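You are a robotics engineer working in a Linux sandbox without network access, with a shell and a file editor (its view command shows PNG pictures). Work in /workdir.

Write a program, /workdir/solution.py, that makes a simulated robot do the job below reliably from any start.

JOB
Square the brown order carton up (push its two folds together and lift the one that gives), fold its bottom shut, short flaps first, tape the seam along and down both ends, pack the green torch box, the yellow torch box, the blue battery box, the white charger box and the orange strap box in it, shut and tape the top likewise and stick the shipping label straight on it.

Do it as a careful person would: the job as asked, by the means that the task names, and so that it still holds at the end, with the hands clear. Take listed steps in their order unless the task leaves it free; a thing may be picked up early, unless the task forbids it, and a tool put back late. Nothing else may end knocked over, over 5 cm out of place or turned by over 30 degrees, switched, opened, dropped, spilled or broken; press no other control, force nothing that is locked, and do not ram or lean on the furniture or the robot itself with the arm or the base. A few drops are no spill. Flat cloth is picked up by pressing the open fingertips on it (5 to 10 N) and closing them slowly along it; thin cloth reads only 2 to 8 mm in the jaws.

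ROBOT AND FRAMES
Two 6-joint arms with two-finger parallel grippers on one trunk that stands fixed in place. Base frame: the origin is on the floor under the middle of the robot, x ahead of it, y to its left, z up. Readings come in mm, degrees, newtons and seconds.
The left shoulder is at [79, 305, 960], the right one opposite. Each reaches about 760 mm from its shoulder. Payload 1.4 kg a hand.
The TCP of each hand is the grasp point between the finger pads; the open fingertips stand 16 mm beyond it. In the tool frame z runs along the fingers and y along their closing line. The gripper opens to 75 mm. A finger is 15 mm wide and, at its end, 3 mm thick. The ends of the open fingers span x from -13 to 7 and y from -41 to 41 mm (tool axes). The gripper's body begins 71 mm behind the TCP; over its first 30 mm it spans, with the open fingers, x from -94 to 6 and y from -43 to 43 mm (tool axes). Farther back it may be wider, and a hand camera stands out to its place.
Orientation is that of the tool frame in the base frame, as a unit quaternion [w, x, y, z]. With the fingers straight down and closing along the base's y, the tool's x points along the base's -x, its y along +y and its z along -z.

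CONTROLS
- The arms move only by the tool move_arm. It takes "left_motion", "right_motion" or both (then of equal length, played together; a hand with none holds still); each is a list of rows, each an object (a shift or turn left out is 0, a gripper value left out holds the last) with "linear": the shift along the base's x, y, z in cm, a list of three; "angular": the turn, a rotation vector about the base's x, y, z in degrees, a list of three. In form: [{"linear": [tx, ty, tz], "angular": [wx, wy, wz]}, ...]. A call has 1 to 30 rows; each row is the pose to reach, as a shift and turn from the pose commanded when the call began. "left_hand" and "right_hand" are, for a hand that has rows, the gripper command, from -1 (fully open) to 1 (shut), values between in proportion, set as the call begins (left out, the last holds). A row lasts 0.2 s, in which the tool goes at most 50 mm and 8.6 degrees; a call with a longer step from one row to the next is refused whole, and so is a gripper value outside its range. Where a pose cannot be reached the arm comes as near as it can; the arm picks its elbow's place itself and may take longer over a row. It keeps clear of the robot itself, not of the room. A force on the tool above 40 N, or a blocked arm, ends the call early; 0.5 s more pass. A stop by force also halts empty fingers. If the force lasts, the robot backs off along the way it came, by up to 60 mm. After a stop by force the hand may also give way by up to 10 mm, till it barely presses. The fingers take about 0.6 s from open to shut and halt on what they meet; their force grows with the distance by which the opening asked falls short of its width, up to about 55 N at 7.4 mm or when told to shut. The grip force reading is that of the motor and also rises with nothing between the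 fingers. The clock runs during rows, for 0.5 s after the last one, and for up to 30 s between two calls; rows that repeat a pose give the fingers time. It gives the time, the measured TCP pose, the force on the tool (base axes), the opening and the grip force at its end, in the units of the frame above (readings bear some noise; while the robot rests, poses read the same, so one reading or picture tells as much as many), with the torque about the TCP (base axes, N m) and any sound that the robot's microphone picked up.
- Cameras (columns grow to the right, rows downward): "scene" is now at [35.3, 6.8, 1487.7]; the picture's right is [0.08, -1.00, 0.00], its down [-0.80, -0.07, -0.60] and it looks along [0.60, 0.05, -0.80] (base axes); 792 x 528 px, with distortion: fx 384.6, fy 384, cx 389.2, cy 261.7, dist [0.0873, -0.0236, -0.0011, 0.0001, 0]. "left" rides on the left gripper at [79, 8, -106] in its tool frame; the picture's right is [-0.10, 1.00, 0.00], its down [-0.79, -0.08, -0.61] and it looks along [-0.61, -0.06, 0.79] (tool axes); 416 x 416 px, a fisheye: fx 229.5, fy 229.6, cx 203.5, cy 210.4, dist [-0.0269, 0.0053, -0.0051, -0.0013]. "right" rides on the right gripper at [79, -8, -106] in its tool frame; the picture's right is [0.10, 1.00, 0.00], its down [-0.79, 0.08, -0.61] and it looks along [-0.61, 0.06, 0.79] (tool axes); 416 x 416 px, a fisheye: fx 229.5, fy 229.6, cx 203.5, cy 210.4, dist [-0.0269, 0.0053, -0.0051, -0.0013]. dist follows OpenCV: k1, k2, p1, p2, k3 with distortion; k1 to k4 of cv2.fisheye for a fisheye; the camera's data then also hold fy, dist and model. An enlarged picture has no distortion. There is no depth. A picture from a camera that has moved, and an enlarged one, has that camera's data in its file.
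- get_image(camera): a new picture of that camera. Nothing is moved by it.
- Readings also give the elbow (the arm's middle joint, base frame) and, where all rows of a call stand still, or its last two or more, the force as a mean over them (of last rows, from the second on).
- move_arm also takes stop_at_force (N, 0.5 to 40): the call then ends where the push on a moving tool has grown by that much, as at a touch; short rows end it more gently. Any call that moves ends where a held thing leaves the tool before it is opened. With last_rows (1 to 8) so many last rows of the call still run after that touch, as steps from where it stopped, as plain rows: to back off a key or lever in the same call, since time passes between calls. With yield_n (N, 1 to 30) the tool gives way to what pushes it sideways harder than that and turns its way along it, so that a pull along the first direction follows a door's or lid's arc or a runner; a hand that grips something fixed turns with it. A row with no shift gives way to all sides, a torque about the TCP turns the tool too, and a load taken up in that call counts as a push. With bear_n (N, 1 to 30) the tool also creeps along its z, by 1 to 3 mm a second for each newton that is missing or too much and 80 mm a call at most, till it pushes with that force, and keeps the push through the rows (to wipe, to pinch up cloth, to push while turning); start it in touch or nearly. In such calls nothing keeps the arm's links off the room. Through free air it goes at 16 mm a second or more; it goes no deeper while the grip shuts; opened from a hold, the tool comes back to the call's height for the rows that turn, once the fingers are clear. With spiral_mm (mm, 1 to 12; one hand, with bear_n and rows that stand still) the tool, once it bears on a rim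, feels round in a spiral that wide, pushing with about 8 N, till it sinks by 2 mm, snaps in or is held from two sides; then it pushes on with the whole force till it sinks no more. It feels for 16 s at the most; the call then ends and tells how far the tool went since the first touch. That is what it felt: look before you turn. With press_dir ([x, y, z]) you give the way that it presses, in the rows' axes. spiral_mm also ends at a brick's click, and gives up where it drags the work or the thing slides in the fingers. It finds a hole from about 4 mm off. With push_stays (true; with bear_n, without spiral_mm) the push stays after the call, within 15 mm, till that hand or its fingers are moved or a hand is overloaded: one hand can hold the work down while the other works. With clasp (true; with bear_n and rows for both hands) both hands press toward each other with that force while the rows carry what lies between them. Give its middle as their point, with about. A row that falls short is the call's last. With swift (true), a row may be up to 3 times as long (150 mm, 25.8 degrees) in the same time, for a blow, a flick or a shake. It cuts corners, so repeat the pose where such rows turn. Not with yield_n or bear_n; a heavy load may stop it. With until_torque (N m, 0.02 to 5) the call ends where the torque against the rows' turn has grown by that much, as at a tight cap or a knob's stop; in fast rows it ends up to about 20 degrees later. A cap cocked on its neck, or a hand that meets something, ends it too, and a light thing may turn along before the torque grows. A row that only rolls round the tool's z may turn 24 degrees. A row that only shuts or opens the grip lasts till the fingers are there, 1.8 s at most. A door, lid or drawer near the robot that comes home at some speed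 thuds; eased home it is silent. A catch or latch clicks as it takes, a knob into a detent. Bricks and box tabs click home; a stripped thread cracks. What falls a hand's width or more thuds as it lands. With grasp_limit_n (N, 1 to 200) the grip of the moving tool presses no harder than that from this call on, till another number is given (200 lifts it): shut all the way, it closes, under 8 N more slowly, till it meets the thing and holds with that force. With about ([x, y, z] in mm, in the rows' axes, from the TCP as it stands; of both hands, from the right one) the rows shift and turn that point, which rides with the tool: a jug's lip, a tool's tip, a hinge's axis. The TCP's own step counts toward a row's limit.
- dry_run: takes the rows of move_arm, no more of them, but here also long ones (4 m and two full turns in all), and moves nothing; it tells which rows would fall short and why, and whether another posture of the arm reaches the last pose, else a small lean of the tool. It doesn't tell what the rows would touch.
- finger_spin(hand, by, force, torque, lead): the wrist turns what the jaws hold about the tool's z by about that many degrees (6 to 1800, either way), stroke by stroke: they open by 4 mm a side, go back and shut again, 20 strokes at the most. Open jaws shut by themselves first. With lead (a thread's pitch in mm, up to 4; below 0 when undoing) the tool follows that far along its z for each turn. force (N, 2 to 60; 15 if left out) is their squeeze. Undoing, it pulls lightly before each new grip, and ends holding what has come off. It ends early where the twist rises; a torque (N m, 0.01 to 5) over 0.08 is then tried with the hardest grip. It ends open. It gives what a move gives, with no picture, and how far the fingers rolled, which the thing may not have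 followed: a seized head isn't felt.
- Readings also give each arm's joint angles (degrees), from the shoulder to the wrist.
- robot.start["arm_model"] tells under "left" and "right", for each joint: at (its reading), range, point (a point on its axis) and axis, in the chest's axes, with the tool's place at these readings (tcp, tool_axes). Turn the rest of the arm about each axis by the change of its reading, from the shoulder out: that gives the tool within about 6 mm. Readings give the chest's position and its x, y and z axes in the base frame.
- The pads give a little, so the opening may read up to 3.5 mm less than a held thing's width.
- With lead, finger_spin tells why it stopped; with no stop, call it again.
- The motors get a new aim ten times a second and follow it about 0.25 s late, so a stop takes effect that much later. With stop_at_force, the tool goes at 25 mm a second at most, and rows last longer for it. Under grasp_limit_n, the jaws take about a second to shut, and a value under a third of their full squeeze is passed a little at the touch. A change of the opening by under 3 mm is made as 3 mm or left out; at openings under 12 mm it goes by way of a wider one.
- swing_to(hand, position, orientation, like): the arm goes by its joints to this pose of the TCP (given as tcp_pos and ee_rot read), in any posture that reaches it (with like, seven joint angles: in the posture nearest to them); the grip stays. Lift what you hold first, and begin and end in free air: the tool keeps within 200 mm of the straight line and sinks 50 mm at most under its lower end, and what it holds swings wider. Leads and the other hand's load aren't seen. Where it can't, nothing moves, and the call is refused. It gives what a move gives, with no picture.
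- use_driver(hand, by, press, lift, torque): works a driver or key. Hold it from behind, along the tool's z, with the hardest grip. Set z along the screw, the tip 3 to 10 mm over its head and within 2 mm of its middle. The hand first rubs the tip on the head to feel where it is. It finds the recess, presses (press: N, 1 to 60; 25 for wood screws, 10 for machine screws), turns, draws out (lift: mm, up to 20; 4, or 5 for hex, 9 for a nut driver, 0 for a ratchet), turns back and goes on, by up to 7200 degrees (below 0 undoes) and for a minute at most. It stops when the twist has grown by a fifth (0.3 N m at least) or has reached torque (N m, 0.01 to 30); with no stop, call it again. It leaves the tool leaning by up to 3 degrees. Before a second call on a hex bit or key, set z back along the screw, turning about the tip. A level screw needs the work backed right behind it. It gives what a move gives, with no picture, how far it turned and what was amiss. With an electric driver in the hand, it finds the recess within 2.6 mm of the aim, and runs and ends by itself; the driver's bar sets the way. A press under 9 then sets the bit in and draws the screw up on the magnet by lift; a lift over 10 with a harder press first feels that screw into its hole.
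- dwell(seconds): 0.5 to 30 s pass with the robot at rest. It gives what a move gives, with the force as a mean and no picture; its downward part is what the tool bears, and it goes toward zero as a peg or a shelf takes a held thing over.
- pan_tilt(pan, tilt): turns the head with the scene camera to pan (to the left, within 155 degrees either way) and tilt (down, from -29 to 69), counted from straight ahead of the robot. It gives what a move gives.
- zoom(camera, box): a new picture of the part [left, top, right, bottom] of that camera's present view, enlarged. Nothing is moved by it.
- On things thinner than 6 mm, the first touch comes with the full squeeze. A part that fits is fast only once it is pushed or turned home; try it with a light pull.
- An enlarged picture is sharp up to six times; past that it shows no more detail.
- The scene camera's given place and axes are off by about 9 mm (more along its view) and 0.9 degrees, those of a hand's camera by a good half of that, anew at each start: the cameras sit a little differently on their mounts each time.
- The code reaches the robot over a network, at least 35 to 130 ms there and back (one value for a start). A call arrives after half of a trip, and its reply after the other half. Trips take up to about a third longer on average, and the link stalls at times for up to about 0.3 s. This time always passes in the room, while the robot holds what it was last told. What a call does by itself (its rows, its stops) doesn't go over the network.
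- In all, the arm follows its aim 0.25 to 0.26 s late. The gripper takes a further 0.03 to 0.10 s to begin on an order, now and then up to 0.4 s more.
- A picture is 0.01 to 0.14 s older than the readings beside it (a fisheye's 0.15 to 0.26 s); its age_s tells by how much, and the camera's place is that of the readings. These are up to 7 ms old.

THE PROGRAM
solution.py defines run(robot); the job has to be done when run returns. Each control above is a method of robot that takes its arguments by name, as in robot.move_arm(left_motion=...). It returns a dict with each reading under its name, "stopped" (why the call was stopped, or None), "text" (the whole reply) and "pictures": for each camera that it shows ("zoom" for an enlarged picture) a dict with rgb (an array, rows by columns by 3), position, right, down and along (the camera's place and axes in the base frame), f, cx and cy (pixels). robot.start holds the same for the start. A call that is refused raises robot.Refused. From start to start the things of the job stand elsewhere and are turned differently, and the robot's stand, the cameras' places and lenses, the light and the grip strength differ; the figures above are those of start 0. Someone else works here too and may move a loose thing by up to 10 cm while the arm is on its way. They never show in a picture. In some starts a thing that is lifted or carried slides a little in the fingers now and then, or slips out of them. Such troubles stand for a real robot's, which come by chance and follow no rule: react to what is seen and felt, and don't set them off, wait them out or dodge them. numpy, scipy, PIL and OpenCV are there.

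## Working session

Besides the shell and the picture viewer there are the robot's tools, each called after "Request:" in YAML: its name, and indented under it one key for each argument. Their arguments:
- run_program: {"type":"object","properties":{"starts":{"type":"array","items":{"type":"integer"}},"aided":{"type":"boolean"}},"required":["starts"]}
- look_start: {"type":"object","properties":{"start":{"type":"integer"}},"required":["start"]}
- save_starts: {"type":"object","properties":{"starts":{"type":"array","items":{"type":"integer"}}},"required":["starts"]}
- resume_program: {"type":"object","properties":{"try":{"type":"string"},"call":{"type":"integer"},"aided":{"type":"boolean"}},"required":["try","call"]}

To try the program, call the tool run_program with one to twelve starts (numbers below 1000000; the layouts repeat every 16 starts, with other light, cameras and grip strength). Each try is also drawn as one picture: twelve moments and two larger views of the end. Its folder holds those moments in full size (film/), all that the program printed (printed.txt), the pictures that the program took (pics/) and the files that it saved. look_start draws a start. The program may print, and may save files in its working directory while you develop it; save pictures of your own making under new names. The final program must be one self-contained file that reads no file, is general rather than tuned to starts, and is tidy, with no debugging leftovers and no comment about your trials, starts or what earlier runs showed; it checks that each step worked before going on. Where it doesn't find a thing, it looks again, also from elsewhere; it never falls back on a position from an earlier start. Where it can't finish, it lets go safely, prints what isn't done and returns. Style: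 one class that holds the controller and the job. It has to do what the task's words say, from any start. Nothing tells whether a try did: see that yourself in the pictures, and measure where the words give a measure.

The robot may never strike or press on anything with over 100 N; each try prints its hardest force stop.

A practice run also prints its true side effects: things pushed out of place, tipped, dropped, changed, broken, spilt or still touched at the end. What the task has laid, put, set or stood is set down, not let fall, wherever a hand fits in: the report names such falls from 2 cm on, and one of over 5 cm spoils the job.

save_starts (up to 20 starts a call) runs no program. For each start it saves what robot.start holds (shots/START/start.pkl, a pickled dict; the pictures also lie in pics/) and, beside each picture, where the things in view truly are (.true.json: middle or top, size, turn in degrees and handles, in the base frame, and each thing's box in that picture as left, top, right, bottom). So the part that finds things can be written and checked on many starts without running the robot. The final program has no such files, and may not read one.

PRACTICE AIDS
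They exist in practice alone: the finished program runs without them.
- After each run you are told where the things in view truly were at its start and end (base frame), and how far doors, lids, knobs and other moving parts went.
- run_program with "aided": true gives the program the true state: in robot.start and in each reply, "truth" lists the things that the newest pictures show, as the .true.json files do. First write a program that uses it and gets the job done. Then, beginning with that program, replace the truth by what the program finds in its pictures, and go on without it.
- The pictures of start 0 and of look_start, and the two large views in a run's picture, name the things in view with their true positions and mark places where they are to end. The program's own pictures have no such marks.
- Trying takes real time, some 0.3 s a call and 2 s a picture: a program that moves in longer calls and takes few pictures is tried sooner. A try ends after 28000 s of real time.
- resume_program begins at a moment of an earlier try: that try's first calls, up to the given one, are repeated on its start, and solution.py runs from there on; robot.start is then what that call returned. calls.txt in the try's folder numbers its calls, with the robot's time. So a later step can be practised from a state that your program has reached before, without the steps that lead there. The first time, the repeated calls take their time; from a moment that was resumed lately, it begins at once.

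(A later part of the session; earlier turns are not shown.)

```bash
cd /workdir && cat src/d_flaps.py src/d_carton.py && cat dev/harness.py
```

```text
    # ------------------------------------------------------------ the flaps

    def rim(self):
        """Frame at the middle of the creases of the upper flaps."""
        return self.body() @ pose(Z * DEPTH / 2)

    def work_place(self):
        """Where the flaps are folded: clear of the table's edge and the tools board, and turned so that the right arm reaches the left end."""
        for y in range(0, 80, 3):
            place = vec(438, y, 1 + 0.07 * y) if self.lower == OPEN else vec(447, y, 3 + 0.15 * y)
            right_end = strung(((-WIDTH / 2, -LENGTH / 2, 4), (WIDTH / 2 + 35, -LENGTH / 2, 4), 4))
            if gap_to_solids(placed(level(*place), right_end), self.solids['tools board'], floor=0) > 8:
                break
        return place

    def on_right_flap(self, rim, angle, force=0.0, x=-44.0):
        inward, up = on_flap(angle, np.interp(angle, (22, 75), (62, 52)))
        tip = vec(x, inward - LENGTH / 2, up)
        T = rim @ over_end('right', tip, np.interp(angle, (0, 60), (25, 33)), -6)
        return loaded('right', T, (rim[:3, :3] @ into_flap(angle, Y) * force, apply(rim, tip)))

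    def on_far_flap(self, rim, angle, force=0.0, shove=0.0):
        inward, up = on_flap(angle, np.interp(angle, (20, 45, 85), (68, 58, 51)), 8)
        tip = vec(WIDTH / 2 - inward, np.interp(angle, (30, 70), (-10, -40)), up)
        T = rim @ over_end('right', tip, np.interp(angle, (0, 60), (25, 45)), np.interp(angle, (0, 60), (10, 0)))
        return loaded('right', T, (rim[:3, :3] @ (into_flap(angle, -X) * force - shove * X), apply(rim, tip)))

    def astride(self, rim, angle, force=0.0, roll=0.0, pinch=0.0):
        """The left hand astride the near flap: one finger folds the left flap, and rolling folds the near one with the other.

        As it rolls, the hand slews so that the broad roots of its fingers stay out of the far flap's way.
        """
        inward, up = on_flap(angle, np.interp(angle, (22, 85), (61, 42)))
        tip = vec(np.interp(angle, (0, 75), (-53, -48)) + min(roll, 40) / 6, LENGTH / 2 - inward, up)
        slew = np.interp(angle, (-20, 40), (20, 6)) + np.interp(roll, (40, 100), (0, 10))
        T = rim @ over_end('left', tip, np.interp(roll, (30, 100), (15, 27)), slew, roll, 26 if roll else 37)
        push = rim[:3, :3] @ into_flap(roll / 2, X) * pinch
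        return loaded('left', T, (rim[:3, :3] @ into_flap(angle, -Y) * force - push * (1, 1, 0), apply(rim, tip)),
                      (push, apply(T, (-5, -24, 10))))

    def on_near_flap(self, rim, angle, force=0.0, shove=0.0, beyond=0.0, opening=ASTRIDE_SEAM):
        """One left finger on the near flap. With open jaws, the other reaches across the seam and bears on the far flap."""
        inward, up = on_flap(angle, np.interp(angle, (40, 85), (64, 54)), 7)
        tip = vec(inward - WIDTH / 2, 60, up)
        T = rim @ over_end('left', tip, np.interp(angle, (0, 60), (35, 40)), 0, 0, -opening / 2 - 1)
        return loaded('left', T, (rim[:3, :3] @ (into_flap(angle, X) * force + shove * X), apply(rim, tip)),
                      (-beyond * (Z + 0.3 * rim[:3, 1]), apply(rim, tip + (ASTRIDE_SEAM + 2) * X)))

    def fold_long_flap(self, hand, angle):
        """Follow the far flap down with the right hand, or the near one with the left.

        A finger that runs ahead of the flap slides to the crease, so each push starts from the angle reached,
        and a finger that has slid too far is set anew.
        """
        def push(*stage):
            self.go(**{hand: on_it(self.rim(), *stage)}, step=14, rest=2)
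            self.see_carton()
            x, _, z = apply(inverse(self.rim()) @ self.tool(hand), (5, -self.width(hand) / 2, 16))
            inward = WIDTH / 2 + SIDE[hand] * x
            return np.degrees(np.arctan2(inward, z)) + 4, np.hypot(inward, z)

        on_it = functools.partial(self.on_near_flap, opening=self.opening[hand]) if hand == 'left' else self.on_far_flap
        shove = 1.0
        for _ in range(14):
            wanted = min(angle + 19, 90)
            downward = np.interp(wanted, (45, 75), (0, 1))
            angle, reach = push(wanted, 5.6 + shove * downward, shove * (1 - downward))
            shove += np.clip(0.1 * (wanted - angle), -0.8, 1.0)
            if angle > 66 and reach > 41:
                angle, reach = push(90, 11)
                if angle > 82 and reach > 39:
                    return
            if reach < np.interp(angle, (55, 66), (47, 41)):
                push(0.5 * angle - 25)
                angle, shove = 0.5 * angle - 8, 1.5
        raise RuntimeError('a long flap does not go down')

    def top_values(self, view, image, xs, ys):
        """An image's values on a grid in the plane of the shut flaps."""
        xs, ys = np.meshgrid(xs, ys)
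        return sampled(view, image, apply(self.rim(), np.stack([xs, ys, np.full(xs.shape, CARD / 2)], -1)))[0]

    def fold_far_flap(self):
        """It is down once its half of the opening looks as brown and bright as the near flap: the inside is darker."""
        for _ in range(3):
            rim = self.rim()
            shifts = ((-96, -165, 0), (0, -110, 22), (0, 0, 24), (0, 0, 6))
            behind = [shifted(self.on_far_flap(rim, -20), rim[:3, :3] @ shift) for shift in shifts]
            self.go(right=[shifted(self.tool('right'), 8 * Z), *behind], step=25)
            self.fold_long_flap('right', 0)
            view, ys = self.close_up(self.rim()[:3, 3], 170), np.arange(-15, 21, 5)
            near, far = (np.median(self.top_values(view, view['tones'][2], np.arange(x, x + 31, 5), ys)) for x in (-55, 45))
            if near - far < 0.38 and np.median(self.top_values(view, likeness(view, 'brown'), np.arange(45, 76, 5), ys)) >= 0:
                return
        raise RuntimeError('the far flap does not stay down')

    def spread_flaps(self):
        """Bend the long flaps outward for a moment, since one that leans in would bar the short flaps' way."""
        def inside(angle, force=0.0, rise=0.0):
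            rim, pair = self.rim() @ pose(R=rot(Z, 0.7 * force)), {}
            inward, up = on_flap(angle, 68, -5)
            for hand, side in SIDE.items():
                tip = vec(side * (WIDTH / 2 - inward), 30 - side * WIDTH / 2 * np.cos(np.radians(self.shear)), up + rise)
                T = rim @ over_end(hand, tip, 52 - 3 * side, 15 + 17 * side)
                pair[hand] = loaded(hand, T, (-force * rim[:3, :3] @ into_flap(angle, -side * X), apply(rim, tip)))
            return pair

        self.reach_for(lambda: inside(12, rise=55), self.see_carton, grip={'left': 0, 'right': 0})
        self.go_both([inside(12), inside(0), inside(-8, 3.5), inside(-19, 5.5)], step=12, rest=5)
        self.go_both([inside(-10, 1.5), inside(8, rise=55)], step=15)
        self.set_carton(upper=BENT if self.upper == BENT else SPLAYED)
        self.see_carton()

    def fold_short_flaps(self):
        """Press both short flaps down and keep them there. Returns the rim's frame that the hands go by.

        They only fit into a tube that stands square, and it shears easily. So the right finger is set off from the left one to shear
        it the right way, both push slowly and keep it firmly on the table, and they twist it square halfway and to and fro at the end.
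        """
        def pressing(angle, force, twist=0.0, weight=0.0):
            pair = {'left': self.astride(rim, min(angle, 94), 1.15 * force), 'right': self.on_right_flap(rim, angle, force, offset)}
            return {hand: loaded(hand, T, (-SIDE[hand] * twist * rim[:3, 0] - weight * Z, apply(T, (0, 0, 16)))) for hand, T in pair.items()}

        def start():
            rim = self.rim()
            return {'left': shifted(self.astride(rim, -20), 25 * rim[:3, 1] + 10 * Z),
                    'right': shifted(self.on_right_flap(rim, -20), -20 * rim[:3, 1])}

        def squared():
            twist = 0.0
            for _ in range(10):
                self.see_carton()
                askew = self.shear - 90
                if not 0.9 < abs(askew) < 9:
                    break
                twist = np.clip(max(twist / askew, 0.5 / abs(askew)) * askew + np.clip(0.3 * askew, -0.9, 0.9), -5, 5)
                self.go_both([pressing(45, 4.6, twist)], step=6, rest=2)
            return abs(askew) < 3

        self.reach_for(start, self.see_carton, grip={'left': 70, 'right': 0})
        rim, tube = self.rim(), self.lower == OPEN
        offset = np.clip(-50 - 1.5 * (self.shear - 90), -57, -42)
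        self.go_both([pressing(-20, 0), pressing(0, 0)], step=10, rest=0)
        self.go_both([pressing(10, 2), pressing(22, 4, weight=1.5 * tube), pressing(45, 4.6)], step=1.5 if tube else 5)
        self.set_carton(upper=BENT)
        if not tube or squared():
            rim = self.rim()
            self.go_both([pressing(45, 4.6), pressing(75, 5.4), pressing(100, 5.7)], step=10)
            for twist in (3.5, -3.5, 0) if tube else ():
                self.go_both([pressing(100, 5.7, twist)], step=10, rest=2)
            down = pressing(100, 0)
            if all((self.tool(hand) - down[hand])[2, 3] < 12 for hand in HANDS) and (self.tool('left') - self.tool('right'))[:3, 3] @ rim[:3, 1] < 200:
                return rim
            self.go_both([pressing(75, 3)], step=15, rest=0)
        self.go_both([pressing(40, 2), pressing(10, 0), start()], step=12)
        self.set_carton(shear=90.0)
        raise RuntimeError('the short flaps do not go down')

    def fold_from_open(self):
        """Fold the short flaps, the near flap half over them, and the far flap, on which the right hand stays."""
        self.spread_flaps()
        rim = self.fold_short_flaps()
        self.go(right=[self.on_right_flap(rim, *stage) for stage in ((70, 2), (40, 0), (40, 0, 25), (70, 3.5, 25), (100, 5.7, 25))], step=12)
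        self.set_carton(upper=HALF_SHUT)
        try:
            self.go(left=[self.astride(rim, 96, 6.7, *stage) for stage in ((30, 1), (50, 3), (65, 4), (80, 4.5), (100, 5.5))],
                    step=10, turn=5, grip={'left': 45})
            self.grip('left', 49, rest=1)  # jaws that opened last count as empty, so the flap may shift in them
            self.see_carton()
            self.go(right=self.on_right_flap(rim, 80, 0, 25), step=25, rest=0)
            self.fold_far_flap()
        except RuntimeError:
            self.back_off('right')
            raise
        finally:
            self.go(left=[self.astride(rim, 92, 0, 70), self.astride(rim, 88, 0, 40), shifted(self.astride(rim, 88, 0, 5), 15 * Z)],
                    step=12, grip={'left': ASTRIDE_SEAM})

    def fold_from_half_shut(self):
        """The same where the near flap keeps the short flaps down already."""
        def start():
            rim = self.rim()
            return {'left': shifted(self.on_near_flap(rim, 0, opening=0), 50 * Z),
                    'right': shifted(self.on_far_flap(rim, -20), rim[:3, :3] @ (-96, -165, 0))}

        self.reach_for(start, self.see_carton, grip={'left': 0, 'right': 0})
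        self.go(left=[self.on_near_flap(self.rim(), angle, opening=0) for angle in (0, 20)], step=12, rest=0)
        self.fold_long_flap('left', 25)
        self.fold_far_flap()
        self.go(left=[self.on_near_flap(self.rim(), angle, opening=0) for angle in (70, 45, 20, 8)], step=15, rest=0)

    def fold_flaps(self):
        """Fold the short flaps, then the long ones. The left hand stays on them and holds them flat."""
        self.see_carton()
        self.slide_carton(self.work_place())
        if self.upper == HALF_SHUT:
            self.fold_from_half_shut()
        else:
            self.fold_from_open()
        self.go(left=[self.on_near_flap(self.rim(), angle) for angle in (8, 20)], step=12, rest=0, grip={'left': ASTRIDE_SEAM})
        self.fold_long_flap('left', 25)
        self.go(left=self.on_near_flap(self.rim(), 90, 8, beyond=8), step=12, rest=2)
        off = self.on_far_flap(self.rim(), 90)
        self.go(right=[off, shifted(off, 70 * Z - 60 * self.rim()[:3, 1])], step=20)
        self.holding_flaps = True
        self.set_carton(upper=SHUT, shear=90.0)
        self.see_carton()

    # ------------------------------------------------------------ squaring the carton

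    def lane(self):
        """The range of y between the two boards."""
        right, left = (np.vstack(corners(self.solids[name]))[:, 1] for name in ('tools board', 'order board'))
        return right.max(), left.min()

    def at_folds(self, base, shear, force, leans, lift=0.0, apart=0.0):
        """Both hands squeezing the folds of the lying carton. base is the middle of the wall it lies on."""
        R = base[:3, :3]
        left_tip = apply(base, (0, LENGTH / 2 + 4 + apart, lift))
        fold = apply(base, vec(0, -LENGTH / 2 - 2 - apart, 4) + rot(X, -shear) @ (0, -WIDTH, 0))
        squeeze = force * unit(apply(base, (0, LENGTH / 2, 4)) - fold)
        ahead = np.interp(np.hypot(fold[0] - 60, fold[1] + 300) + 0.5 * (fold[2] - TABLE), (480, 610), (20, 44))
        tilts = min(20, 0.35 * (left_tip[0] - 278)), min(ahead, 0.35 * (fold[0] - 278))  # the cameras stay clear of the trunk
        left, right = (R @ rot(X, -lean) @ rot(Y, -tilt) @ DOWN for lean, tilt in zip(leans, tilts))
        overlap = np.interp(shear, (2, 8, 22, 45, 78, 90, 127), (3, 9, 9, 13, 19, 28, 26))
        planted = -Z * min(force, 2.5) * (lift == 0)
        return {'left': loaded('left', at_tip(left_tip, left, x=6), (planted - squeeze * (1, 1, 0.3), left_tip)),
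                'right': loaded('right', pose(fold + right @ (-2, -5, overlap - 16), right), (squeeze + 0.6 * Z * (shear > 3), fold))}

    def base_frame(self):
        return level(*self.place) @ pose((0, WIDTH / 2 * np.cos(np.radians(self.shear)), 0))

    def reach_for(self, goals, see, grip):
        """Travel to the poses that goals() gives, and look again there, until the carton is where they expect it."""
        for _ in range(4):
            before = self.place
            self.travel(**goals(), grip=grip)
            see()
            if np.linalg.norm((self.place - before) * (1, 1, 2.5)) < 15:
                return
        raise RuntimeError('the carton does not stay put')

    def pop(self):
        """Push the folds of the flat carton together, lifting the right one, until it gives.

        It gives most readily with the left fold pushed low down and the right one high up, so both hands lean to the left,
        for which the carton is first taken a little away from the boxes.
        Returns the heights at which the hands felt the table, and the carton's base frame.
        """
        def start(height):
            pair = self.at_folds(self.base_frame(), 2, 0, (6, -4), apart=12)
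            return {hand: shifted(pair[hand], Z * height) for hand in HANDS}

        def squeeze(base, *stages, rest=2):
            pairs = [self.at_folds(base, *stage) for stage in stages]
            self.go_both([{hand: shifted(pair[hand], felt[hand]) for hand in HANDS} for pair in pairs], step=8, rest=rest)
< truncated lines 257-263 >
...[:3, 3]))
        felt = self.feel_down(start(0))
        felt['right'][2] -= 2
        flat = squeeze(base, (2, 0, (6, -4), 2, 12), (2, 3, (8, -6), 2), (2, 8, (8, -6), 0.5))
        squeeze(base, (8, 8, (8, -8), 0.5), (22, 7, (8, 0), 0.5), rest=0)
        squeeze(aside, (22, 7, (16, 5), 0.5), (22, 7, leans, 0.5), (22, 8, leans))
        for rest in (8, 14) + (20,) * 14:
            squeeze(aside, (22, 10, leans), (22, force, leans), rest=rest)
            shorter = flat - squeeze(aside, (24, 9, leans), (42, 7, (26, 6)), rest=6)
            if shorter > 5:
                self.see_tube()
                if self.shear > 22:
                    return felt, aside
            if shorter > 20:
                break
        squeeze(base, (22, 5, (8, 0), 0.5), (3, 4, (8, -6), 0.5), (3, 0, (8, -6), 4, 10))
        self.go_both([above])
        raise RuntimeError('the carton did not open')

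    def square_up(self):
        """Open the carton and fold it past square for a while, so that it springs back to square."""
        def held(base, shear, force, lift=12.0, apart=0.0):
            leans = np.interp(shear, (70, 100, 125), (26, 46, 60)), np.interp(shear, (42, 85, 125), (6, 24, 28))
            pair = self.at_folds(base, shear, force, leans, lift, apart)
            return {hand: shifted(pair[hand], felt[hand]) for hand in HANDS}

        self.see_tube()
        if self.shear > 85:
            return
        if self.shear < 15:
            self.set_carton(shear=2.0)
            (felt, base), shear = self.pop(), 42.0
        else:
            felt, base, shear = dict.fromkeys(HANDS, 0 * Z), self.base_frame(), self.shear
            self.travel(**{hand: shifted(T, 30 * Z) for hand, T in held(base, shear, 0, apart=25).items()}, grip={'left': 0, 'right': 0})
            self.go_both([held(base, shear, 0, apart=15)], step=12)
        right, left = self.lane()
        goal = level(410, max(right + 145, left - 330), 0)
        self.go_both([held(blend(base, goal, share), shear + (78 - shear) * share, 6 - 1.5 * share) for share in np.linspace(0, 1, 5)]
                     + [held(goal, shear, 4) for shear in (90, 102, 115, 127)], step=10, rest=2)
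        self.call('dwell', seconds=10)
        self.go_both([held(goal, shear, 0) for shear in (110, 95, 82)] + [held(goal, 78, 0, lift=70, apart=45)], step=15)
        self.set_carton((*goal[:2, 3], 0), shear=90.0)
        self.see_tube()
        if self.shear < 85:
            raise RuntimeError('the carton is not square')

    # ------------------------------------------------------------ moving the carton

    def clasped(self, middle, yaw, pitch, force, apart=0.0):
        """Both hands pressing the outer face of an open finger on the carton's end walls."""
        W, pair = pose(middle, rot(Z, yaw) @ rot(Y, pitch)), {}
        for hand, side in SIDE.items():
            tip = vec(0, side * (LENGTH / 2 + 2 + apart), 0)
            R = frame(rot(Z, -25 * side) @ X, -Z)
            T = W @ at_tip(tip, R, x=1, y=-side * (FULL_OPENING / 2 + 3))
            pair[hand] = loaded(hand, T, (0.6 * Z * (force > 0) - side * force * W[:3, 1], apply(W, tip)))
        return pair

    def balance_point(self):
        return apply(self.body(), Z * 15 * ((self.lower == SHUT) - (self.upper == SHUT)))

    def clasp_way(self, goal, turn, pitch, heavy=False):
        """Arguments of clasped along the way that takes the carton to goal, turning it forward by a right angle or not at all."""
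        start, yaw, force = self.balance_point(), self.place[2], 10 if heavy else 6
        ahead = ((np.vstack(corners(self.solids['carton'])) - start) @ rot(Z, yaw)[:, 0]).max()
        lift = 28 if turn else 0 if heavy else 12

        def stage(share, rise, *squeeze):
            gone, angle = min(1, 2 * share), 90 * turn * share
            height = (rot(Y, -angle) @ vec(ahead, 0, start[2] - TABLE))[2]
            return (vec(*(start[:2] + gone * (goal[:2] - start[:2])), TABLE + height + rise), yaw + gone * (goal[2] - yaw), pitch + angle, *squeeze)

        return ([stage(0, 15, 0, 28), stage(0, 0, 0, 8), stage(0, 0, force)] + [stage(share, lift, force) for share in np.linspace(0, 1, 7)]
                + [stage(1, -3, force), stage(1, -5, 2.5), stage(1, -2, 0, 6), stage(1, 10, 0, 28)])

    def best_clasp(self, goals, turn, heavy=False):
        """The roomiest way to one of the goals: its room, the goal and the hands' pitch."""
        obstacles, options = self.obstacles('carton'), []
        for goal, pitch in itertools.product(goals, (15, 20, 25, 30, 35) if turn else (30, 45, 60, 75, 90)):
            pairs = [self.clasped(*stage) for stage in self.clasp_way(goal, turn, pitch, heavy)]
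            room = min(self.room(hand, np.array([pair[hand] for pair in pairs]), obstacles, FULL_OPENING).min() for hand in HANDS)
            options.append((min(room, 35) - 0.05 * abs(pitch - (25 if turn else 55)), goal, pitch))
        return max(options, key=lambda option: option[0])

    def carry_carton(self, goals, turn=False, heavy=False):
        plan = {}

        def approach():
            room, plan['goal'], plan['pitch'] = self.best_clasp(goals, turn, heavy)
            if room < -4:
                raise RuntimeError('the hands have no room to take the carton')
            return self.clasped(*self.clasp_way(plan['goal'], turn, plan['pitch'], heavy)[0])

        self.reach_for(approach, self.see_carton, grip=dict.fromkeys(HANDS, FULL_OPENING))
        pairs = [self.clasped(*stage) for stage in self.clasp_way(plan['goal'], turn, plan['pitch'], heavy)]
        self.go_both(pairs[1:3], step=9, rest=2)
        self.go_both(pairs[3:-3], step=12, turn=5, rest=1)
        self.go_both(pairs[-3:-2], step=3, rest=3)
        self.go_both(pairs[-2:], step=9, grip=dict.fromkeys(HANDS, FULL_OPENING))
        if turn:
            if not self.lying:
                self.upper, self.lower = self.lower, self.upper
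            self.lying = not self.lying
        self.set_carton(plan['goal'])
        self.see_carton()

    def slide_carton(self, goal, slack=12):
        """Bring the carton to a place, unless it is there already."""
        for _ in range(3):
            if np.linalg.norm((self.place - goal) * (1, 1, 3)) < slack:
                return
            self.carry_carton([goal], heavy=bool(self.packed))
            slack = max(slack, 25)

    def turn_carton(self, prefer_y=0.0):
        """Tip the carton forward, away from the robot, by a right angle."""
        right, left = self.lane()
        middle = (right + left) / 2
        goals = [(x, y, 0) for x in (385, 400) for y in {np.clip(prefer_y, right + 150, left - 150), middle}]
        if self.best_clasp(goals, True)[0] < 10:
            self.slide_carton((420, middle, 0))
        self.carry_carton(goals, turn=True)

import pickle, base64, time, traceback, sys
np.set_printoptions(precision=1, suppress=True, linewidth=220)
class Dev(CartonPacker):
    def __init__(s, robot):
        super().__init__(robot); s.calls=0; s.truth={}; s.done=0; s.log=open('log.txt','w')
        if STATE: vars(s).update(pickle.loads(base64.b64decode(STATE)))
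        else: s.note(robot.start)
        if isinstance(s.tint,dict): s.tint=s.tint['scene']; s.fresh=True
    def say(s,*a,loud=False):
        print('#%d'%s.calls,*a,file=s.log,flush=True)
        if loud or VERBOSE: print('#%d'%s.calls,*a)
    def save(s):
        d={k:v for k,v in vars(s).items() if k not in('robot','log') and not callable(v)}; d['reading']={k:v for k,v in s.reading.items() if k not in('pictures','truth','arm_model','text')}
        pickle.dump(d,open('state_%d.pkl'%s.calls,'wb'))
    def note(s,r):
        for t in r.get('truth') or []: s.truth[t['name'].replace('brown order ','')]=dict(t,call=s.calls)
    def where(s):
        f=sys._getframe(2); names=[]
        while f:
            if f.f_code.co_name not in('call','send','play','go','flaps','go_both','wrapped','work','run','<module>','<lambda>') and f.f_globals is globals(): names.append('%s:%d'%(f.f_code.co_name,f.f_lineno))
            f=f.f_back
        return '<'.join(names[:2])
    def call(s,control,**k):
        s.save(); s.calls+=1; r=super().call(control,**k); s.note(r)
        extra=[l for l in r['text'].split('\n') if not l.startswith(('clock','left_','right_','chest','head','stops so far','left joints','right joints')) and control=='move_arm']
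        if extra: s.say('!',s.where(),extra,loud='heard' not in extra[0])
        if control in('zoom','get_image'): print('#%d'%s.calls,control,s.where(),s.brief(),file=s.log,flush=True)
        return r
    def brief(s):
        t={n:v for n,v in s.truth.items() if v['call']==s.calls}; c=t.get('carton')
        return (c and (c['centre'],c['yaw'],c['tilt'])), ' '.join('%s %g'%(''.join(w[0] if w!='back' else 'k' for w in n.split()[1:]),v['now']) for n,v in sorted(t.items()) if 'now' in v)
    def play(s,rows,grip=None,**k):
        w=s.where(); super().play(rows,grip,**k)
        for h in rows: print('#%d'%s.calls,w,h[0],'p',s.tool(h)[:3,3],'lag',s.lag(h),'F',np.array(s.reading[h+'_ft_force']),'w',s.width(h),'q',solve(h,s.tool(h))[0].round().astype(int),file=s.log,flush=True)
        if any(w.startswith(k+':') or k=='fold_long_flap' and k in w for k in (PEEK or '').split(',') if k): s.peek(w)
    def peek(s,tag):
        # practice only: one more picture, to log the truth
        if not PEEK: return
        P=s.body()[:3,3]+Z*60; s.close_up(P,330); t=s.truth; g=t.get('red tape gun'); o=[]
        if s.load['right'] is not None and g and g['call']==s.calls and s.gun_grip is not None:
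            G=s.tool('right')@inverse(s.gun_grip); o=['gun err',G[:3,3]-g['centre'],'roller',apply(inverse(s.rim()),apply(G,ROLLER)),g['yaw'],g['tilt']]
        s.say('peek',tag,s.brief(),*o,s.sounds.count('rip'),s.box_truth())
    def box_truth(s):
        b=s.true_body(); o=[]
        for k in GOODS:
            t=[v for n,v in s.truth.items() if n.startswith(k) and 'size' in v]
            if t and t[0]['call']==s.calls:
                p=np.array(t[0]['centre'])
                if s.load['left'] is not None and np.linalg.norm(p-s.tool('left')[:3,3])<70: o.append('%s HELD %s'%(k[0],apply(inverse(s.tool('left')),p)))
                if b and np.abs(p-b[0])[:2].max()<125: o.append('%s %s y%d t%d'%(k[0],p-b[0]*(1,1,0),wrap(t[0]['yaw']-b[1]-90,180),t[0]['tilt']))
        return ' '.join(o)
    def true_body(s):
        t=s.truth; w=[t.get('carton %s wall'%n) for n in('left','right')]
        if all(w) and all(x['call']==s.calls for x in w):
            d=np.subtract(w[0]['centre'],w[1]['centre']); return np.mean([x['centre'] for x in w],0),np.degrees(np.arctan2(-d[0],d[1])),w[0]['now']
        c=t.get('carton')
        if c and c['call']==s.calls and not s.lying and s.shear>88:
            yaw=wrap(c['yaw']+90,180); u=rot(Z,yaw)@X; p=np.array(c['centre']); return p-u*91.5*np.sign(u@(p-s.body()[:3,3])),yaw,0
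    def compare(s,name,args):
        key={'see_gun':('gun','red tape gun'),'see_label':('label','shipping label'),'see_box':(args and args[0],)*2}.get(name)
        if key:
            t=[v for n,v in s.truth.items() if n.startswith(key[1]) and 'size' in v]; P=s.poses[key[0]]
            if t: s.say(name,key[0],P[:3,3],'err',P[:3,3]-t[0]['centre'],'%.1f'%wrap(heading(P)-t[0]['yaw'],90),loud=t[0]['call']==s.calls and np.linalg.norm(P[:3,3]-t[0]['centre'])>5)
        elif name in('see_carton','see_tube'):
            b=s.true_body(); s.say(name,s.place,'%.1f'%s.shear,b and ('err',s.body()[:3,3]-b[0],round(float(wrap(s.place[2]-b[1],180)),1),b[2]))
        elif name=='see_boards':
            t=s.truth.get('order board'); P=s.poses['order board']; B=s.poses['tools board']
            s.say('order',t and (P[:2,3]-t['centre'][:2],round(wrap(heading(P)-t['yaw'],180),1)),'tools',B[:2,3],round(heading(B),1),'label in board',apply(inverse(B),s.poses['label'][:3,3]),'card','card' in s.solids and s.solids['card'][0][0][:3,3])
    def steps(s):
        all_=super().steps()
        def wrap_step(i,name,step):
            def go():
                s.done=i; s.say('STEP',i,name,'t=%.0f'%s.reading['clock'])
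                try: step()
                except RuntimeError as e: s.say('Trouble',repr(e)[12:],'<'.join('%s:%d'%(f.name,f.lineno) for f in traceback.extract_tb(e.__traceback__)[:0:-1] if f.name not in('play','go','wrapped','go_both','<lambda>')),loud=True); raise
                s.done=i+1; s.save()
            return name,go
        first=int(BEGIN) if BEGIN else s.done
        return [wrap_step(i,*x) for i,x in enumerate(all_) if first<=i<(int(UNTIL) if UNTIL else 99)]
def _moved(s,k,v):
    r=CartonPacker.box_has_moved(s,k,v); s.say('moved?',k,r,loud=r); return r
Dev.box_has_moved=_moved
def _hook(name):
    def wrapped(s,*a,**k):
        r=getattr(CartonPacker,name)(s,*a,**k); s.compare(name,a); return r
    setattr(Dev,name,wrapped)
for _n in dir(CartonPacker):
    if _n.startswith('see_'): _hook(_n)
def main(c): c.work()
def run(robot):
    c=Dev(robot)
    try:
        if vars(c).pop('fresh',0): c.overview()
        main(c)
    except Exception as e: c.say('FAILED',repr(e),'<'.join('%s:%d'%(f.name,f.lineno) for f in traceback.extract_tb(e.__traceback__)[:-7:-1]),loud=True)
    c.save(); c.say('END step %d t=%.0f cpu=%.0f'%(c.done,c.reading['clock'],time.process_time()),loud=True)
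    if not KEEP: robot.get_image(camera='scene'); robot.pan_tilt(pan=150,tilt=-29)
def _label(s,L,profile):
    r=CartonPacker.label_at(s,L,profile); t=s.truth.get('shipping label'); b=s.true_body()
    s.say('label_at',r[0][:3,3],'%.1f fit %.2f'%(heading(r[0]),r[1]),t and t['call']==s.calls and (t['centre'],t['yaw'],t['tilt']),b and (b[0],round(float(b[1]),1))); return r
Dev.label_at=_label
def _roll(s,*a,**k):
    r=CartonPacker.roll(s,*a,**k); s.say('ROLL',a[-1][:2],a[-1][3:] and a[-1][3],'->',r[0],[x for x in s.sounds if x]); return r
Dev.roll=_roll
def _sight(s,*a,**k):
    CartonPacker.sight_gun(s,*a,**k); g=s.truth.get('red tape gun'); G=shifted(s.held_gun(),s.roller_error)
    s.say('ROLL sight',s.roller_error,g and g['call']==s.calls and ('centre err',G[:3,3]-g['centre'],g['yaw'],round(heading(G)),g['tilt'],round(float(np.degrees(np.arccos(G[2,2]))))))
Dev.sight_gun=_sight
def ends(c):
    """practice only: both hand cameras look at the end walls"""
    W=c.body(); goals={}
    for h,sd in SIDE.items():
        best=None
        for az,el,dist in itertools.product((20,35,50),(25,40),(230,270)):
            d=rot(Z,c.place[2]+sd*az)@vec(0,sd*np.cos(np.radians(el)),np.sin(np.radians(el))); wall=W[:3,3]+sd*125*rot(Z,c.place[2])@Y; eye=wall+dist*d
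            for roll in range(0,360,30):
                R=frame(-d,rot(d,roll)@Z)@frame(vec(-0.45,0,0.89),X).T; T=pose(eye-R@vec(79,0,-106),R); r=min(c.room(h,T[None],c.obstacles(),0)[0],30)-0.2*az
                if best is None or r>best[0]: best=(r,T)
        goals[h]=best[1]
    for h in HANDS:
        c.travel(**{h:goals[h]},grip={h:75}); c.call('get_image',camera=h); c.park(h)
```

```bash
cd /workdir && cat dev/e95.py; cat dev/rg.sh dev/lg.sh dev/ed.py; bash dev/rg.sh 147_start61 170 195 260
```

```text
def main(c):
    low=(-10,0,5)
    def attempt(tag,*moves):
        try:
            for st,k in moves:
                c.go(right=[c.rolling(*s) for s in st],turn=4,**k)
                c.say(tag,'ok',c.lag('right'),c.tool('right')[:3,3],c.reading['right_ft_force'],loud=True)
        except RuntimeError as e:
            c.go(right=c.rolling(-AT_WALL-30,-TAIL,low),step=15)
            c.go(left=[c.on_near_flap(c.rim(), 90), c.on_near_flap(c.rim(), 90, 8, beyond=8)], step=12, rest=2); c.see_carton(); c.say(c.brief(),loud=True)
        c.go(right=c.rolling(-AT_WALL-30,-TAIL,low),step=15)
    W=-AT_WALL
    attempt('free hold',([(W-30,-TAIL,low)],dict(step=8,rest=20)))
    attempt('fast',([(W,-TAIL,low),(W,-TAIL,low,(6.5,0))],dict(step=25,rest=0)),([(W,-TAIL,low,(6.5,0))],dict(step=8,rest=3)),([(W,-TAIL,low,(6.5,0))],dict(step=8,rest=12)))
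    attempt('rolling',([(W,-TAIL+15,low),(W,-TAIL,low,(6.5,0))],dict(step=8,rest=2)),([(W,-23,low,(6,0))],dict(step=8,rest=2)))
    attempt('plain',([(W,-TAIL,low),(W,-TAIL,low,(6.5,0))],dict(step=8,rest=2)))
#!/bin/bash
# rg.sh run a b [width] : log of calls a..b
awk -F'[# ]' -v a=$2 -v b=$3 '$2>=a && $2<=b' /workdir/runs/$1*/log.txt | grep -v "get_image" | sed -E 's/<(fold_from|fold_fl|succ|see|locate|main|fold_long)[a-z_]*:[0-9]+//g; s/close_up:[0-9]+//; s/ F \[.*//; s/\.0\b//g; s/(kw|rw) [-0-9.]+ ?//g; s/array//; s/[][(),'"'"']//g; s/  +/ /g' | cut -c1-${4:-140}
#!/bin/bash
# usage: lg.sh run [egrep pattern] [width]
grep -vE "^#[0-9]+ (zoom|get_image)" /workdir/runs/$1*/log.txt | grep -E "${2:-.}" | sed -E "s/<(main|go):[0-9]+//; s/ g \[.*//; s/(kw|lw|rw) [-0-9.]+ ?//g; s/array\(//; s/  +/ /g" | cut -c1-${3:-210}
import re,sys
def sub(path,old,new):
    p='/workdir/src/'+path; s=open(p).read(); assert s.count(old)==1,(s.count(old),old[:60]); open(p,'w').write(s.replace(old,new))
def redef(path,name,new):
    """replace a whole def (module level or method) by new text"""
    p='/workdir/src/'+path; s=open(p).read(); m=re.search(r'^( *)def %s\(.*?(?=^\1(?:def |class |# -|[A-Z_]+ = )|^(?:def |class |# -)|\Z)'%name,s,re.S|re.M); assert m,name
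    tail='\n\n' if m.group(1) else '\n\n\n'
    open(p,'w').write(s[:m.start()]+(new.strip('\n')+tail if new else '')+s[m.end():])
#170 travel:835<take_gun:1496 r p 468.6 -350.4 858.2 lag 0.1 1.4 -2.2
#171 zoom 360 18 879 -96 90 kbf 90.3 fbf 90.3 lbf 90 lw 92 rbf 90
#171 see_gun gun 479.1 -403.1 777. err 0.1 -1.1 0. -0.5
#172 descend:746<take_gun:1500 r p 468.1 -350.6 813.4 lag 0.6 1.6 -2.4
#173 descend:749<take_gun:1500 r p 470.8 -349.1 791.7 lag -1.6 1.7 -3.1
#174 descend:749<take_gun:1500 r p 471.2 -348.8 771. lag -2. 1.4 -2.4
#175 grip:742<take_gun:1501 r p 471.3 -349.5 770.7 lag -2.1 2.2 -2.1
#176 take_gun:1506<tape_seam:1712 r p 472.6 -348. 838.3 lag 7.7 -8.4 15.1
#177 travel:835<tape_right_end:1650 r p 455.5 -250. 1065.8 lag -1.6 -0.2 38.1
#178 zoom 360 18 879 -96 90 kbf 90.3 fbf 90.3 lbf 90 ltf -0 lw 92 rbf 90
#178 see_carton 456.3 10. -5.6 90 err 5.3 1.6 -0.8 0.4 0
#179 zoom <sight_gun:1586 360 18 879 -96 90 kbf 90.3 fbf 90.3 lbf 90 ltf -0 lw 92 rbf 90
#179 ROLL sight -2. -7.3 -10.8 centre err -16. -2.3 23. 120 107 85 86
#180 ! roll:1569<_roll:2193 stopped in row 16 right hand: the arm was blocked; the commanded pose is now the measured one
#182 Trouble stopped in row 16 right hand: the arm was blocked; the commanded pose is now the measured one roll:1569<_roll:2193<tape_right_end:1654<tape_seam:1713
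#183 back_off:844<let_go:2053 r p 442.7 -220.5 977.9 lag 5.8 1.3 27.9
#184 travel:835<lay_gun:1514 r p 478.5 -352.3 833.7 lag 6.6 -9.5 9.9
#185 lay_gun:1515<let_go:2059 r p 479.9 -355.7 776.7 lag -3.8 1.1 -8. 
#186 grip:742<lay_gun:1517 r p 479. -355.3 775.5 lag -2.8 0.7 -6.8
#187 lay_gun:1519<let_go:2059 r p 475.1 -354.8 851.1 lag 1.4 0.1 2.6
#188 travel:835<park:847 r p 116.7 -566.5 1048. lag -0.8 -0.5 0.9
#189 STEP 5 tape the bottom t=317
#190 zoom 359 18 879 -96 90 kbf 68.9 fbf 66.6 lbf 89.3 ltf -0 lw 91.9 rbf 89.2 
#190 see_gun gun 486.9 -407.4 777. err 0.9 -1.4 0. -0.2
#191 travel:835<take_gun:1496 r p 478.8 -353.1 858.4 lag -0.5 -0.3 -2.4
#192 zoom 359 18 879 -96 90 kbf 68.8 fbf 66.6 lbf 89.3 lw 91.9 rbf 89.2
#192 see_gun gun 487.1 -407.6 777. err 1.1 -1.6 0. -0.2
#193 descend:746<take_gun:1500 r p 479.3 -354.1 813.6 lag -1. 0.7 -2.6
#194 descend:749<take_gun:1500 r p 478.3 -353.6 791.4 lag -1. 1. -3.
#195 descend:749<take_gun:1500 r p 478.6 -353.2 771.4 lag -1.3 0.6 -3. 
```

```bash
cd /workdir && cat runs/150_start61/log.txt | cut -c1-230 | head -40; echo; sed -n 1,200p src/a_base.py
```

```text
#186 attempt:2218<main:2225 r p [ 454.2 -222.2 1062.8] lag [-1.4  0.4 35.4] F [ 0.4 -0.2 -4.7] w 21.8 q [ 23 -11 152 -62 121   6]
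#186 free hold ok [-1.4  0.4 35.4] [ 454.2 -222.2 1062.8] [0.4, -0.2, -4.7]
#187 attempt:2223<main:2225 r p [ 454.2 -222.2 1062.8] lag [-1.4  0.4 35.4] F [ 1.3 -0.3 -4.5] w 21.8 q [ 23 -11 152 -62 121   6]
#188 ! attempt:2218<main:2226 ['stopped in row 6 (right hand): the arm was blocked; the commanded pose is now the measured one']
#191 attempt:2221<main:2226 r p [ 452.  -220.9 1063.2] lag [ 0.8 -1.  35. ] F [ 0.1  0.8 -5.1] w 21.8 q [ 23 -11 152 -62 121   6]
#192 attempt:2222<main:2226 l p [446.3  77.6 935.2] lag [-17.   24.9 -50.3] F [-0.5 -0.8 12.1] w 59.7 q [ 18  32  80  58  42 -73]
#193 zoom close_up:880<locate:933 (([359.0, 18.0, 879.0], -96.0, 90), 'kbf 89.1 kw 88 fbf 90.2 ftf 1.9 lbf 89.9 ltf -0 lw 92 rbf 89.9')
#193 see_carton [456.    9.6  -5.6] 90.0 ('err', array([ 6. ,  1.1, -0.8]), 0.4, 0)
#193 (([359.0, 18.0, 879.0], -96.0, 90), 'kbf 89.1 kw 88 fbf 90.2 ftf 1.9 lbf 89.9 ltf -0 lw 92 rbf 89.9')
#194 attempt:2223<main:2226 r p [ 454.7 -223.1 1061.4] lag [ 1.8  0.3 37.2] F [-0.8  0.4 -4.6] w 21.8 q [ 23 -11 152 -62 121   6]
#195 ! attempt:2218<main:2227 ['stopped in row 12 (right hand): the arm was blocked; the commanded pose is now the measured one']
#198 attempt:2221<main:2227 r p [ 458.5 -222.  1064.6] lag [-2.  -0.8 33.9] F [-0.1  0.2 -3.6] w 21.8 q [ 22 -10 151 -62 120   6]
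#199 attempt:2222<main:2227 l p [449.8  76.9 934.7] lag [-16.9  24.7 -50.5] F [-3.7  0.5 11.9] w 59.7 q [ 17  33  79  58  42 -73]
#200 zoom close_up:880<locate:933 (([359.0, 19.0, 879.0], -96.0, 90), 'kbf 89.3 kw 88 fbf 90.3 ftf 2 lbf 90 ltf -0 lw 92 rbf 90')
#200 see_carton [455.9   9.7  -5.5] 90.0 ('err', array([ 5.9,  0.2, -0.8]), 0.5, 0)
#200 (([359.0, 19.0, 879.0], -96.0, 90), 'kbf 89.3 kw 88 fbf 90.3 ftf 2 lbf 90 ltf -0 lw 92 rbf 90')
#201 attempt:2223<main:2227 r p [ 457.9 -222.6 1063.9] lag [-1.  -0.1 34.6] F [-0.5  0.  -3. ] w 21.8 q [ 22 -10 152 -63 120   6]
#202 ! attempt:2218<main:2228 ['stopped in row 12 (right hand): the arm was blocked; the commanded pose is now the measured one']
#205 attempt:2221<main:2228 r p [ 457.9 -222.  1063. ] lag [-1.1 -0.8 35.6] F [ 1.2  0.3 -3.7] w 21.8 q [ 22 -10 152 -62 120   6]
#206 attempt:2222<main:2228 l p [449.8  77.  935.1] lag [-17.1  24.7 -50.9] F [-0.5  0.5 12.6] w 59.7 q [ 17  33  78  59  42 -73]
#207 zoom close_up:880<locate:933 (([359.0, 19.0, 879.0], -96.0, 90), 'kbf 89.1 kw 88 fbf 90.3 ftf 2 lbf 90 ltf -0 lw 92 rbf 90')
#207 see_carton [455.9   9.7  -5.5] 90.0 ('err', array([ 5.9,  0.2, -0.8]), 0.5, 0)
#207 (([359.0, 19.0, 879.0], -96.0, 90), 'kbf 89.1 kw 88 fbf 90.3 ftf 2 lbf 90 ltf -0 lw 92 rbf 90')
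#208 attempt:2223<main:2228 r p [ 457.9 -222.  1063. ] lag [-1.2 -0.7 35.6] F [ 1.4  0.7 -4.7] w 21.8 q [ 22 -10 151 -62 120   6]
#208 END step 5 t=335 cpu=1

"""Sets up, packs, tapes and labels an order carton with two arms.

Lengths are in mm, angles in degrees and forces in N. Poses are 4 x 4 matrices in the base frame.
A solid is a (pose, half sizes) pair; beads are rows of (x, y, z, radius).
"""
import contextlib
import functools
import itertools
import re

import cv2
import numpy as np
from scipy.optimize import least_squares, minimize
from scipy.spatial.transform import Rotation

X, Y, Z = np.eye(3)
TABLE = 740.0
BOARD_TOP = TABLE + 8.0

# The arms
HANDS = ('left', 'right')
SIDE = {'left': 1.0, 'right': -1.0}
OTHER = {'left': 'right', 'right': 'left'}
LEFT_SHOULDER = np.array([60.0, 300.0, 960.0])
JOINT_LOW = np.array([-148.0, -88.0, 2.0, -88.0, 2.0, -118.0])
JOINT_HIGH = np.array([173.0, 118.0, 175.0, 88.0, 178.0, 118.0])
JOINT_STIFFNESS = np.array([80.0, 80.0, 80.0, 10.0, 10.0, 10.0])  # N m per radian
PARKED = np.array([-75.0, 0.0, 88.0, 80.0, 90.0, -20.0])
ALOFT = np.array([-25.0, -10.0, 55.0, 60.0, 90.0, 0.0])
WRIST_TO_TCP = np.array([44.0, 0.0, 166.3])
FULL_OPENING = 75.0
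LOAD_SAG = {'left': 10.0, 'right': 38.0}  # how far a box, and the tape gun, hang below their commanded places
LONGEST_LAG = 100.0  # an arm that stays much farther behind its command counts as blocked

# The carton, between its creases
LENGTH, WIDTH, DEPTH, FLAP, CARD = 250.0, 180.0, 96.5, 90.0, 3.5
OPEN, SHUT = (0.0,) * 4, (90.0,) * 4  # angles of the near, far, left and right flap
SPLAYED, BENT, HALF_SHUT = (-2.0, -2.0, 0.0, 0.0), (-2.0, -2.0, 40.0, 40.0), (55.0, 55.0, 85.0, 85.0)
ASTRIDE_SEAM = 60.0  # the jaws' opening with a finger on each long flap

GOODS = {'green': (172.0, 56.0, 56.0), 'yellow': (172.0, 56.0, 56.0), 'blue': (72.0, 40.0, 22.0),
         'white': (70.0, 40.0, 34.0), 'orange': (66.0, 36.0, 24.0)}
TORCHES, SMALL_GOODS = ('green', 'yellow'), ('blue', 'white', 'orange')
BOX_SQUEEZE = 14.0  # a full squeeze would crush a box

# The label, and its profiles from the pinched end on: distance from its middle and height
LABEL_SIZE = (114.0, 76.0)
LABEL_HEIGHT = BOARD_TOP + 75.0
PINCH_DEPTH = 14.0
FLAT = ((-57, 0), (57, 0))
LANDED = ((-57, 9), (-35, 3), (-5, 0), (57, 0))
LANDING = ((-56, 29), (-22, 15), (18, 4), (55, 0))
HANGING = ((-55, 67), (-22, 49), (8, 24), (32, -2))

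# The tape gun, in a frame at its middle with x toward the roller and z up as it lies
GUN_HEIGHT = BOARD_TOP + 29.0
GUN_WEIGHT = 4.5
GUN_CENTROID = np.array([12.0, 0.0, 0.0])
ROLLER = np.array([141.5, -50.5, 0.0])
AT_WALL = LENGTH / 2 + CARD + 12.0  # how far the roller's axis is from the carton's middle on an end wall
TAIL = 64.0  # how far the roller goes down an end wall
HIGH_SLANT, LOW_SLANT = 14.0, 7.0  # grips for the carton standing on its flaps, and on its bottom

OUTLINE_GAIN = 8.0  # a drawn outline is a little fat: as if the flat carton were this much nearer

# Ranges of hue, saturation and brightness relative to the table top
COLOURS = {
    'brown': ((-9, 20), (0.29, 1.8), (-3, 3)),
    'red': ((-40, -8), (0.6, 9), (-3, 3)),
    'green': ((85, 150), (0.3, 9), (-3, 3)),
    'yellow': ((16, 45), (0.55, 9), (-3, 3)),
    'orange': ((-6, 16), (0.65, 9), (-3, 3)),
    'tape': ((-4, 20), (0.85, 9), (-3, 3)),
    'blue': ((165, 215), (0.24, 0.6), (-0.7, 3)),
    'pale blue': ((135, 215), (0.11, 0.6), (0.02, 3)),
    'deep blue': ((165, 215), (0.5, 9), (-3, 3)),
    'white': ((-999, 999), (-1, 0.27), (0.15, 3)),
    'dark': ((-999, 999), (-1, 0.4), (-9, -0.55)),
    'slate': ((140, 220), (0.06, 0.24), (-0.95, -0.05)),
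}


# ---------------------------------------------------------------- geometry

def vec(*values):
    return np.array(values, float)


def unit(v):
    return np.asarray(v, float) / np.linalg.norm(v)


def rot(axis, degrees):
    """Rotation about an axis; an array of angles gives a stack of matrices."""
    skew = np.cross(np.eye(3), unit(axis))
    angle = np.radians(np.asarray(degrees, float))[..., None, None]
    return np.eye(3) + np.sin(angle) * skew + (1 - np.cos(angle)) * (skew @ skew)


def to_rotvec(R):
    return np.degrees(Rotation.from_matrix(R).as_rotvec())


def from_rotvec(v):
    return Rotation.from_rotvec(np.radians(v)).as_matrix()


def frame(z, x):
    """Rotation with the given z axis whose x axis is nearest to x."""
    z = unit(z)
    x = unit(x - z * np.dot(x, z))
    return np.column_stack([x, np.cross(z, x), z])


def pose(p=(0, 0, 0), R=np.eye(3)):
    p = np.asarray(p, float)
    T = np.zeros(np.broadcast_shapes(p.shape[:-1], R.shape[:-2]) + (4, 4))
    T[..., :3, :3], T[..., :3, 3], T[..., 3, 3] = R, p, 1
    return T


def level(x, y, yaw, z=TABLE):
    return pose((x, y, z), rot(Z, yaw))


def heading(T):
    return np.degrees(np.arctan2(T[1, 0], T[0, 0]))


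def wrap(angle, period=360):
    return (angle + period / 2) % period - period / 2


def inverse(T):
    return pose(-T[:3, :3].T @ T[:3, 3], T[:3, :3].T)


def apply(T, points):
    return np.asarray(points, float) @ T[:3, :3].T + T[:3, 3]


def shifted(T, shift):
    return pose(T[..., :3, 3] + shift, T[..., :3, :3])


def blend(A, B, share):
    turn = from_rotvec(share * to_rotvec(B[:3, :3] @ A[:3, :3].T))
    return pose(A[:3, 3] + share * (B[:3, 3] - A[:3, 3]), turn @ A[:3, :3])


def rows_between(A, B, step, turn):
    """How many rows of the given length it takes from one pose to another."""
    return max(np.linalg.norm(A[:3, 3] - B[:3, 3]) / step, np.linalg.norm(to_rotvec(B[:3, :3] @ A[:3, :3].T)) / turn)


def solid(T, centre, size):
    return T @ pose(centre), np.asarray(size, float) / 2


def corners(solids):
    signs = np.array(list(itertools.product((-1, 1), repeat=3)))
    return [apply(T, signs * half) for T, half in solids]


def strung(*capsules):
    """Beads along capsules, each given as (one end, other end, radius)."""
    rows = []
    for a, b, radius in capsules:
        count = int(np.ceil(np.linalg.norm(np.subtract(b, a)) / max(radius, 12))) + 1
        rows.append(np.linspace((*a, radius), (*b, radius), count))
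    return np.vstack(rows)


def placed(T, beads):
    centres = beads[:, :3] @ np.swapaxes(T[..., :3, :3], -1, -2) + T[..., None, :3, 3]
    return np.concatenate([centres, np.broadcast_to(beads[:, 3:], centres.shape[:-1] + (1,))], -1)


def gap_to_solids(beads, solids, floor=TABLE):
    """Least distance from each set of beads to the table and the solids."""
    gaps = beads[..., 2] - floor
    for T, half in solids:
        beyond = np.abs((beads[..., :3] - T[:3, 3]) @ T[:3, :3]) - half
        outside = np.maximum(beyond, 0)
        gaps = np.minimum(gaps, np.sqrt(np.einsum('...i,...i', outside, outside)) + np.minimum(beyond.max(-1), 0))
    return (gaps - beads[..., 3]).min(-1)


def gap_to_beads(beads, others):
    a, b = beads[..., :3], others[:, :3]
    squares = (a * a).sum(-1)[..., None] + (b * b).sum(-1) - 2 * a @ b.T
    return ((np.sqrt(np.maximum(squares, 0)) - others[:, 3]).min(-1) - beads[..., 3]).min(-1)


# ---------------------------------------------------------------- the arms

DOWN = frame(-Z, -X)
LINK_BEADS = (strung(((0, 0, 0), (0, 0, 264), 38)),
              strung(((0, -16, 0), (-60, -16, 0), 42), ((0, 16, 0), (-60, 16, 0), 42), ((-60, -14, 50), (-60, 14, 50), 40),
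                     ((-60, 0, 70), (-60, 0, 245), 38), ((-60, -15, 245), (-60, 15, 245), 36)),
```

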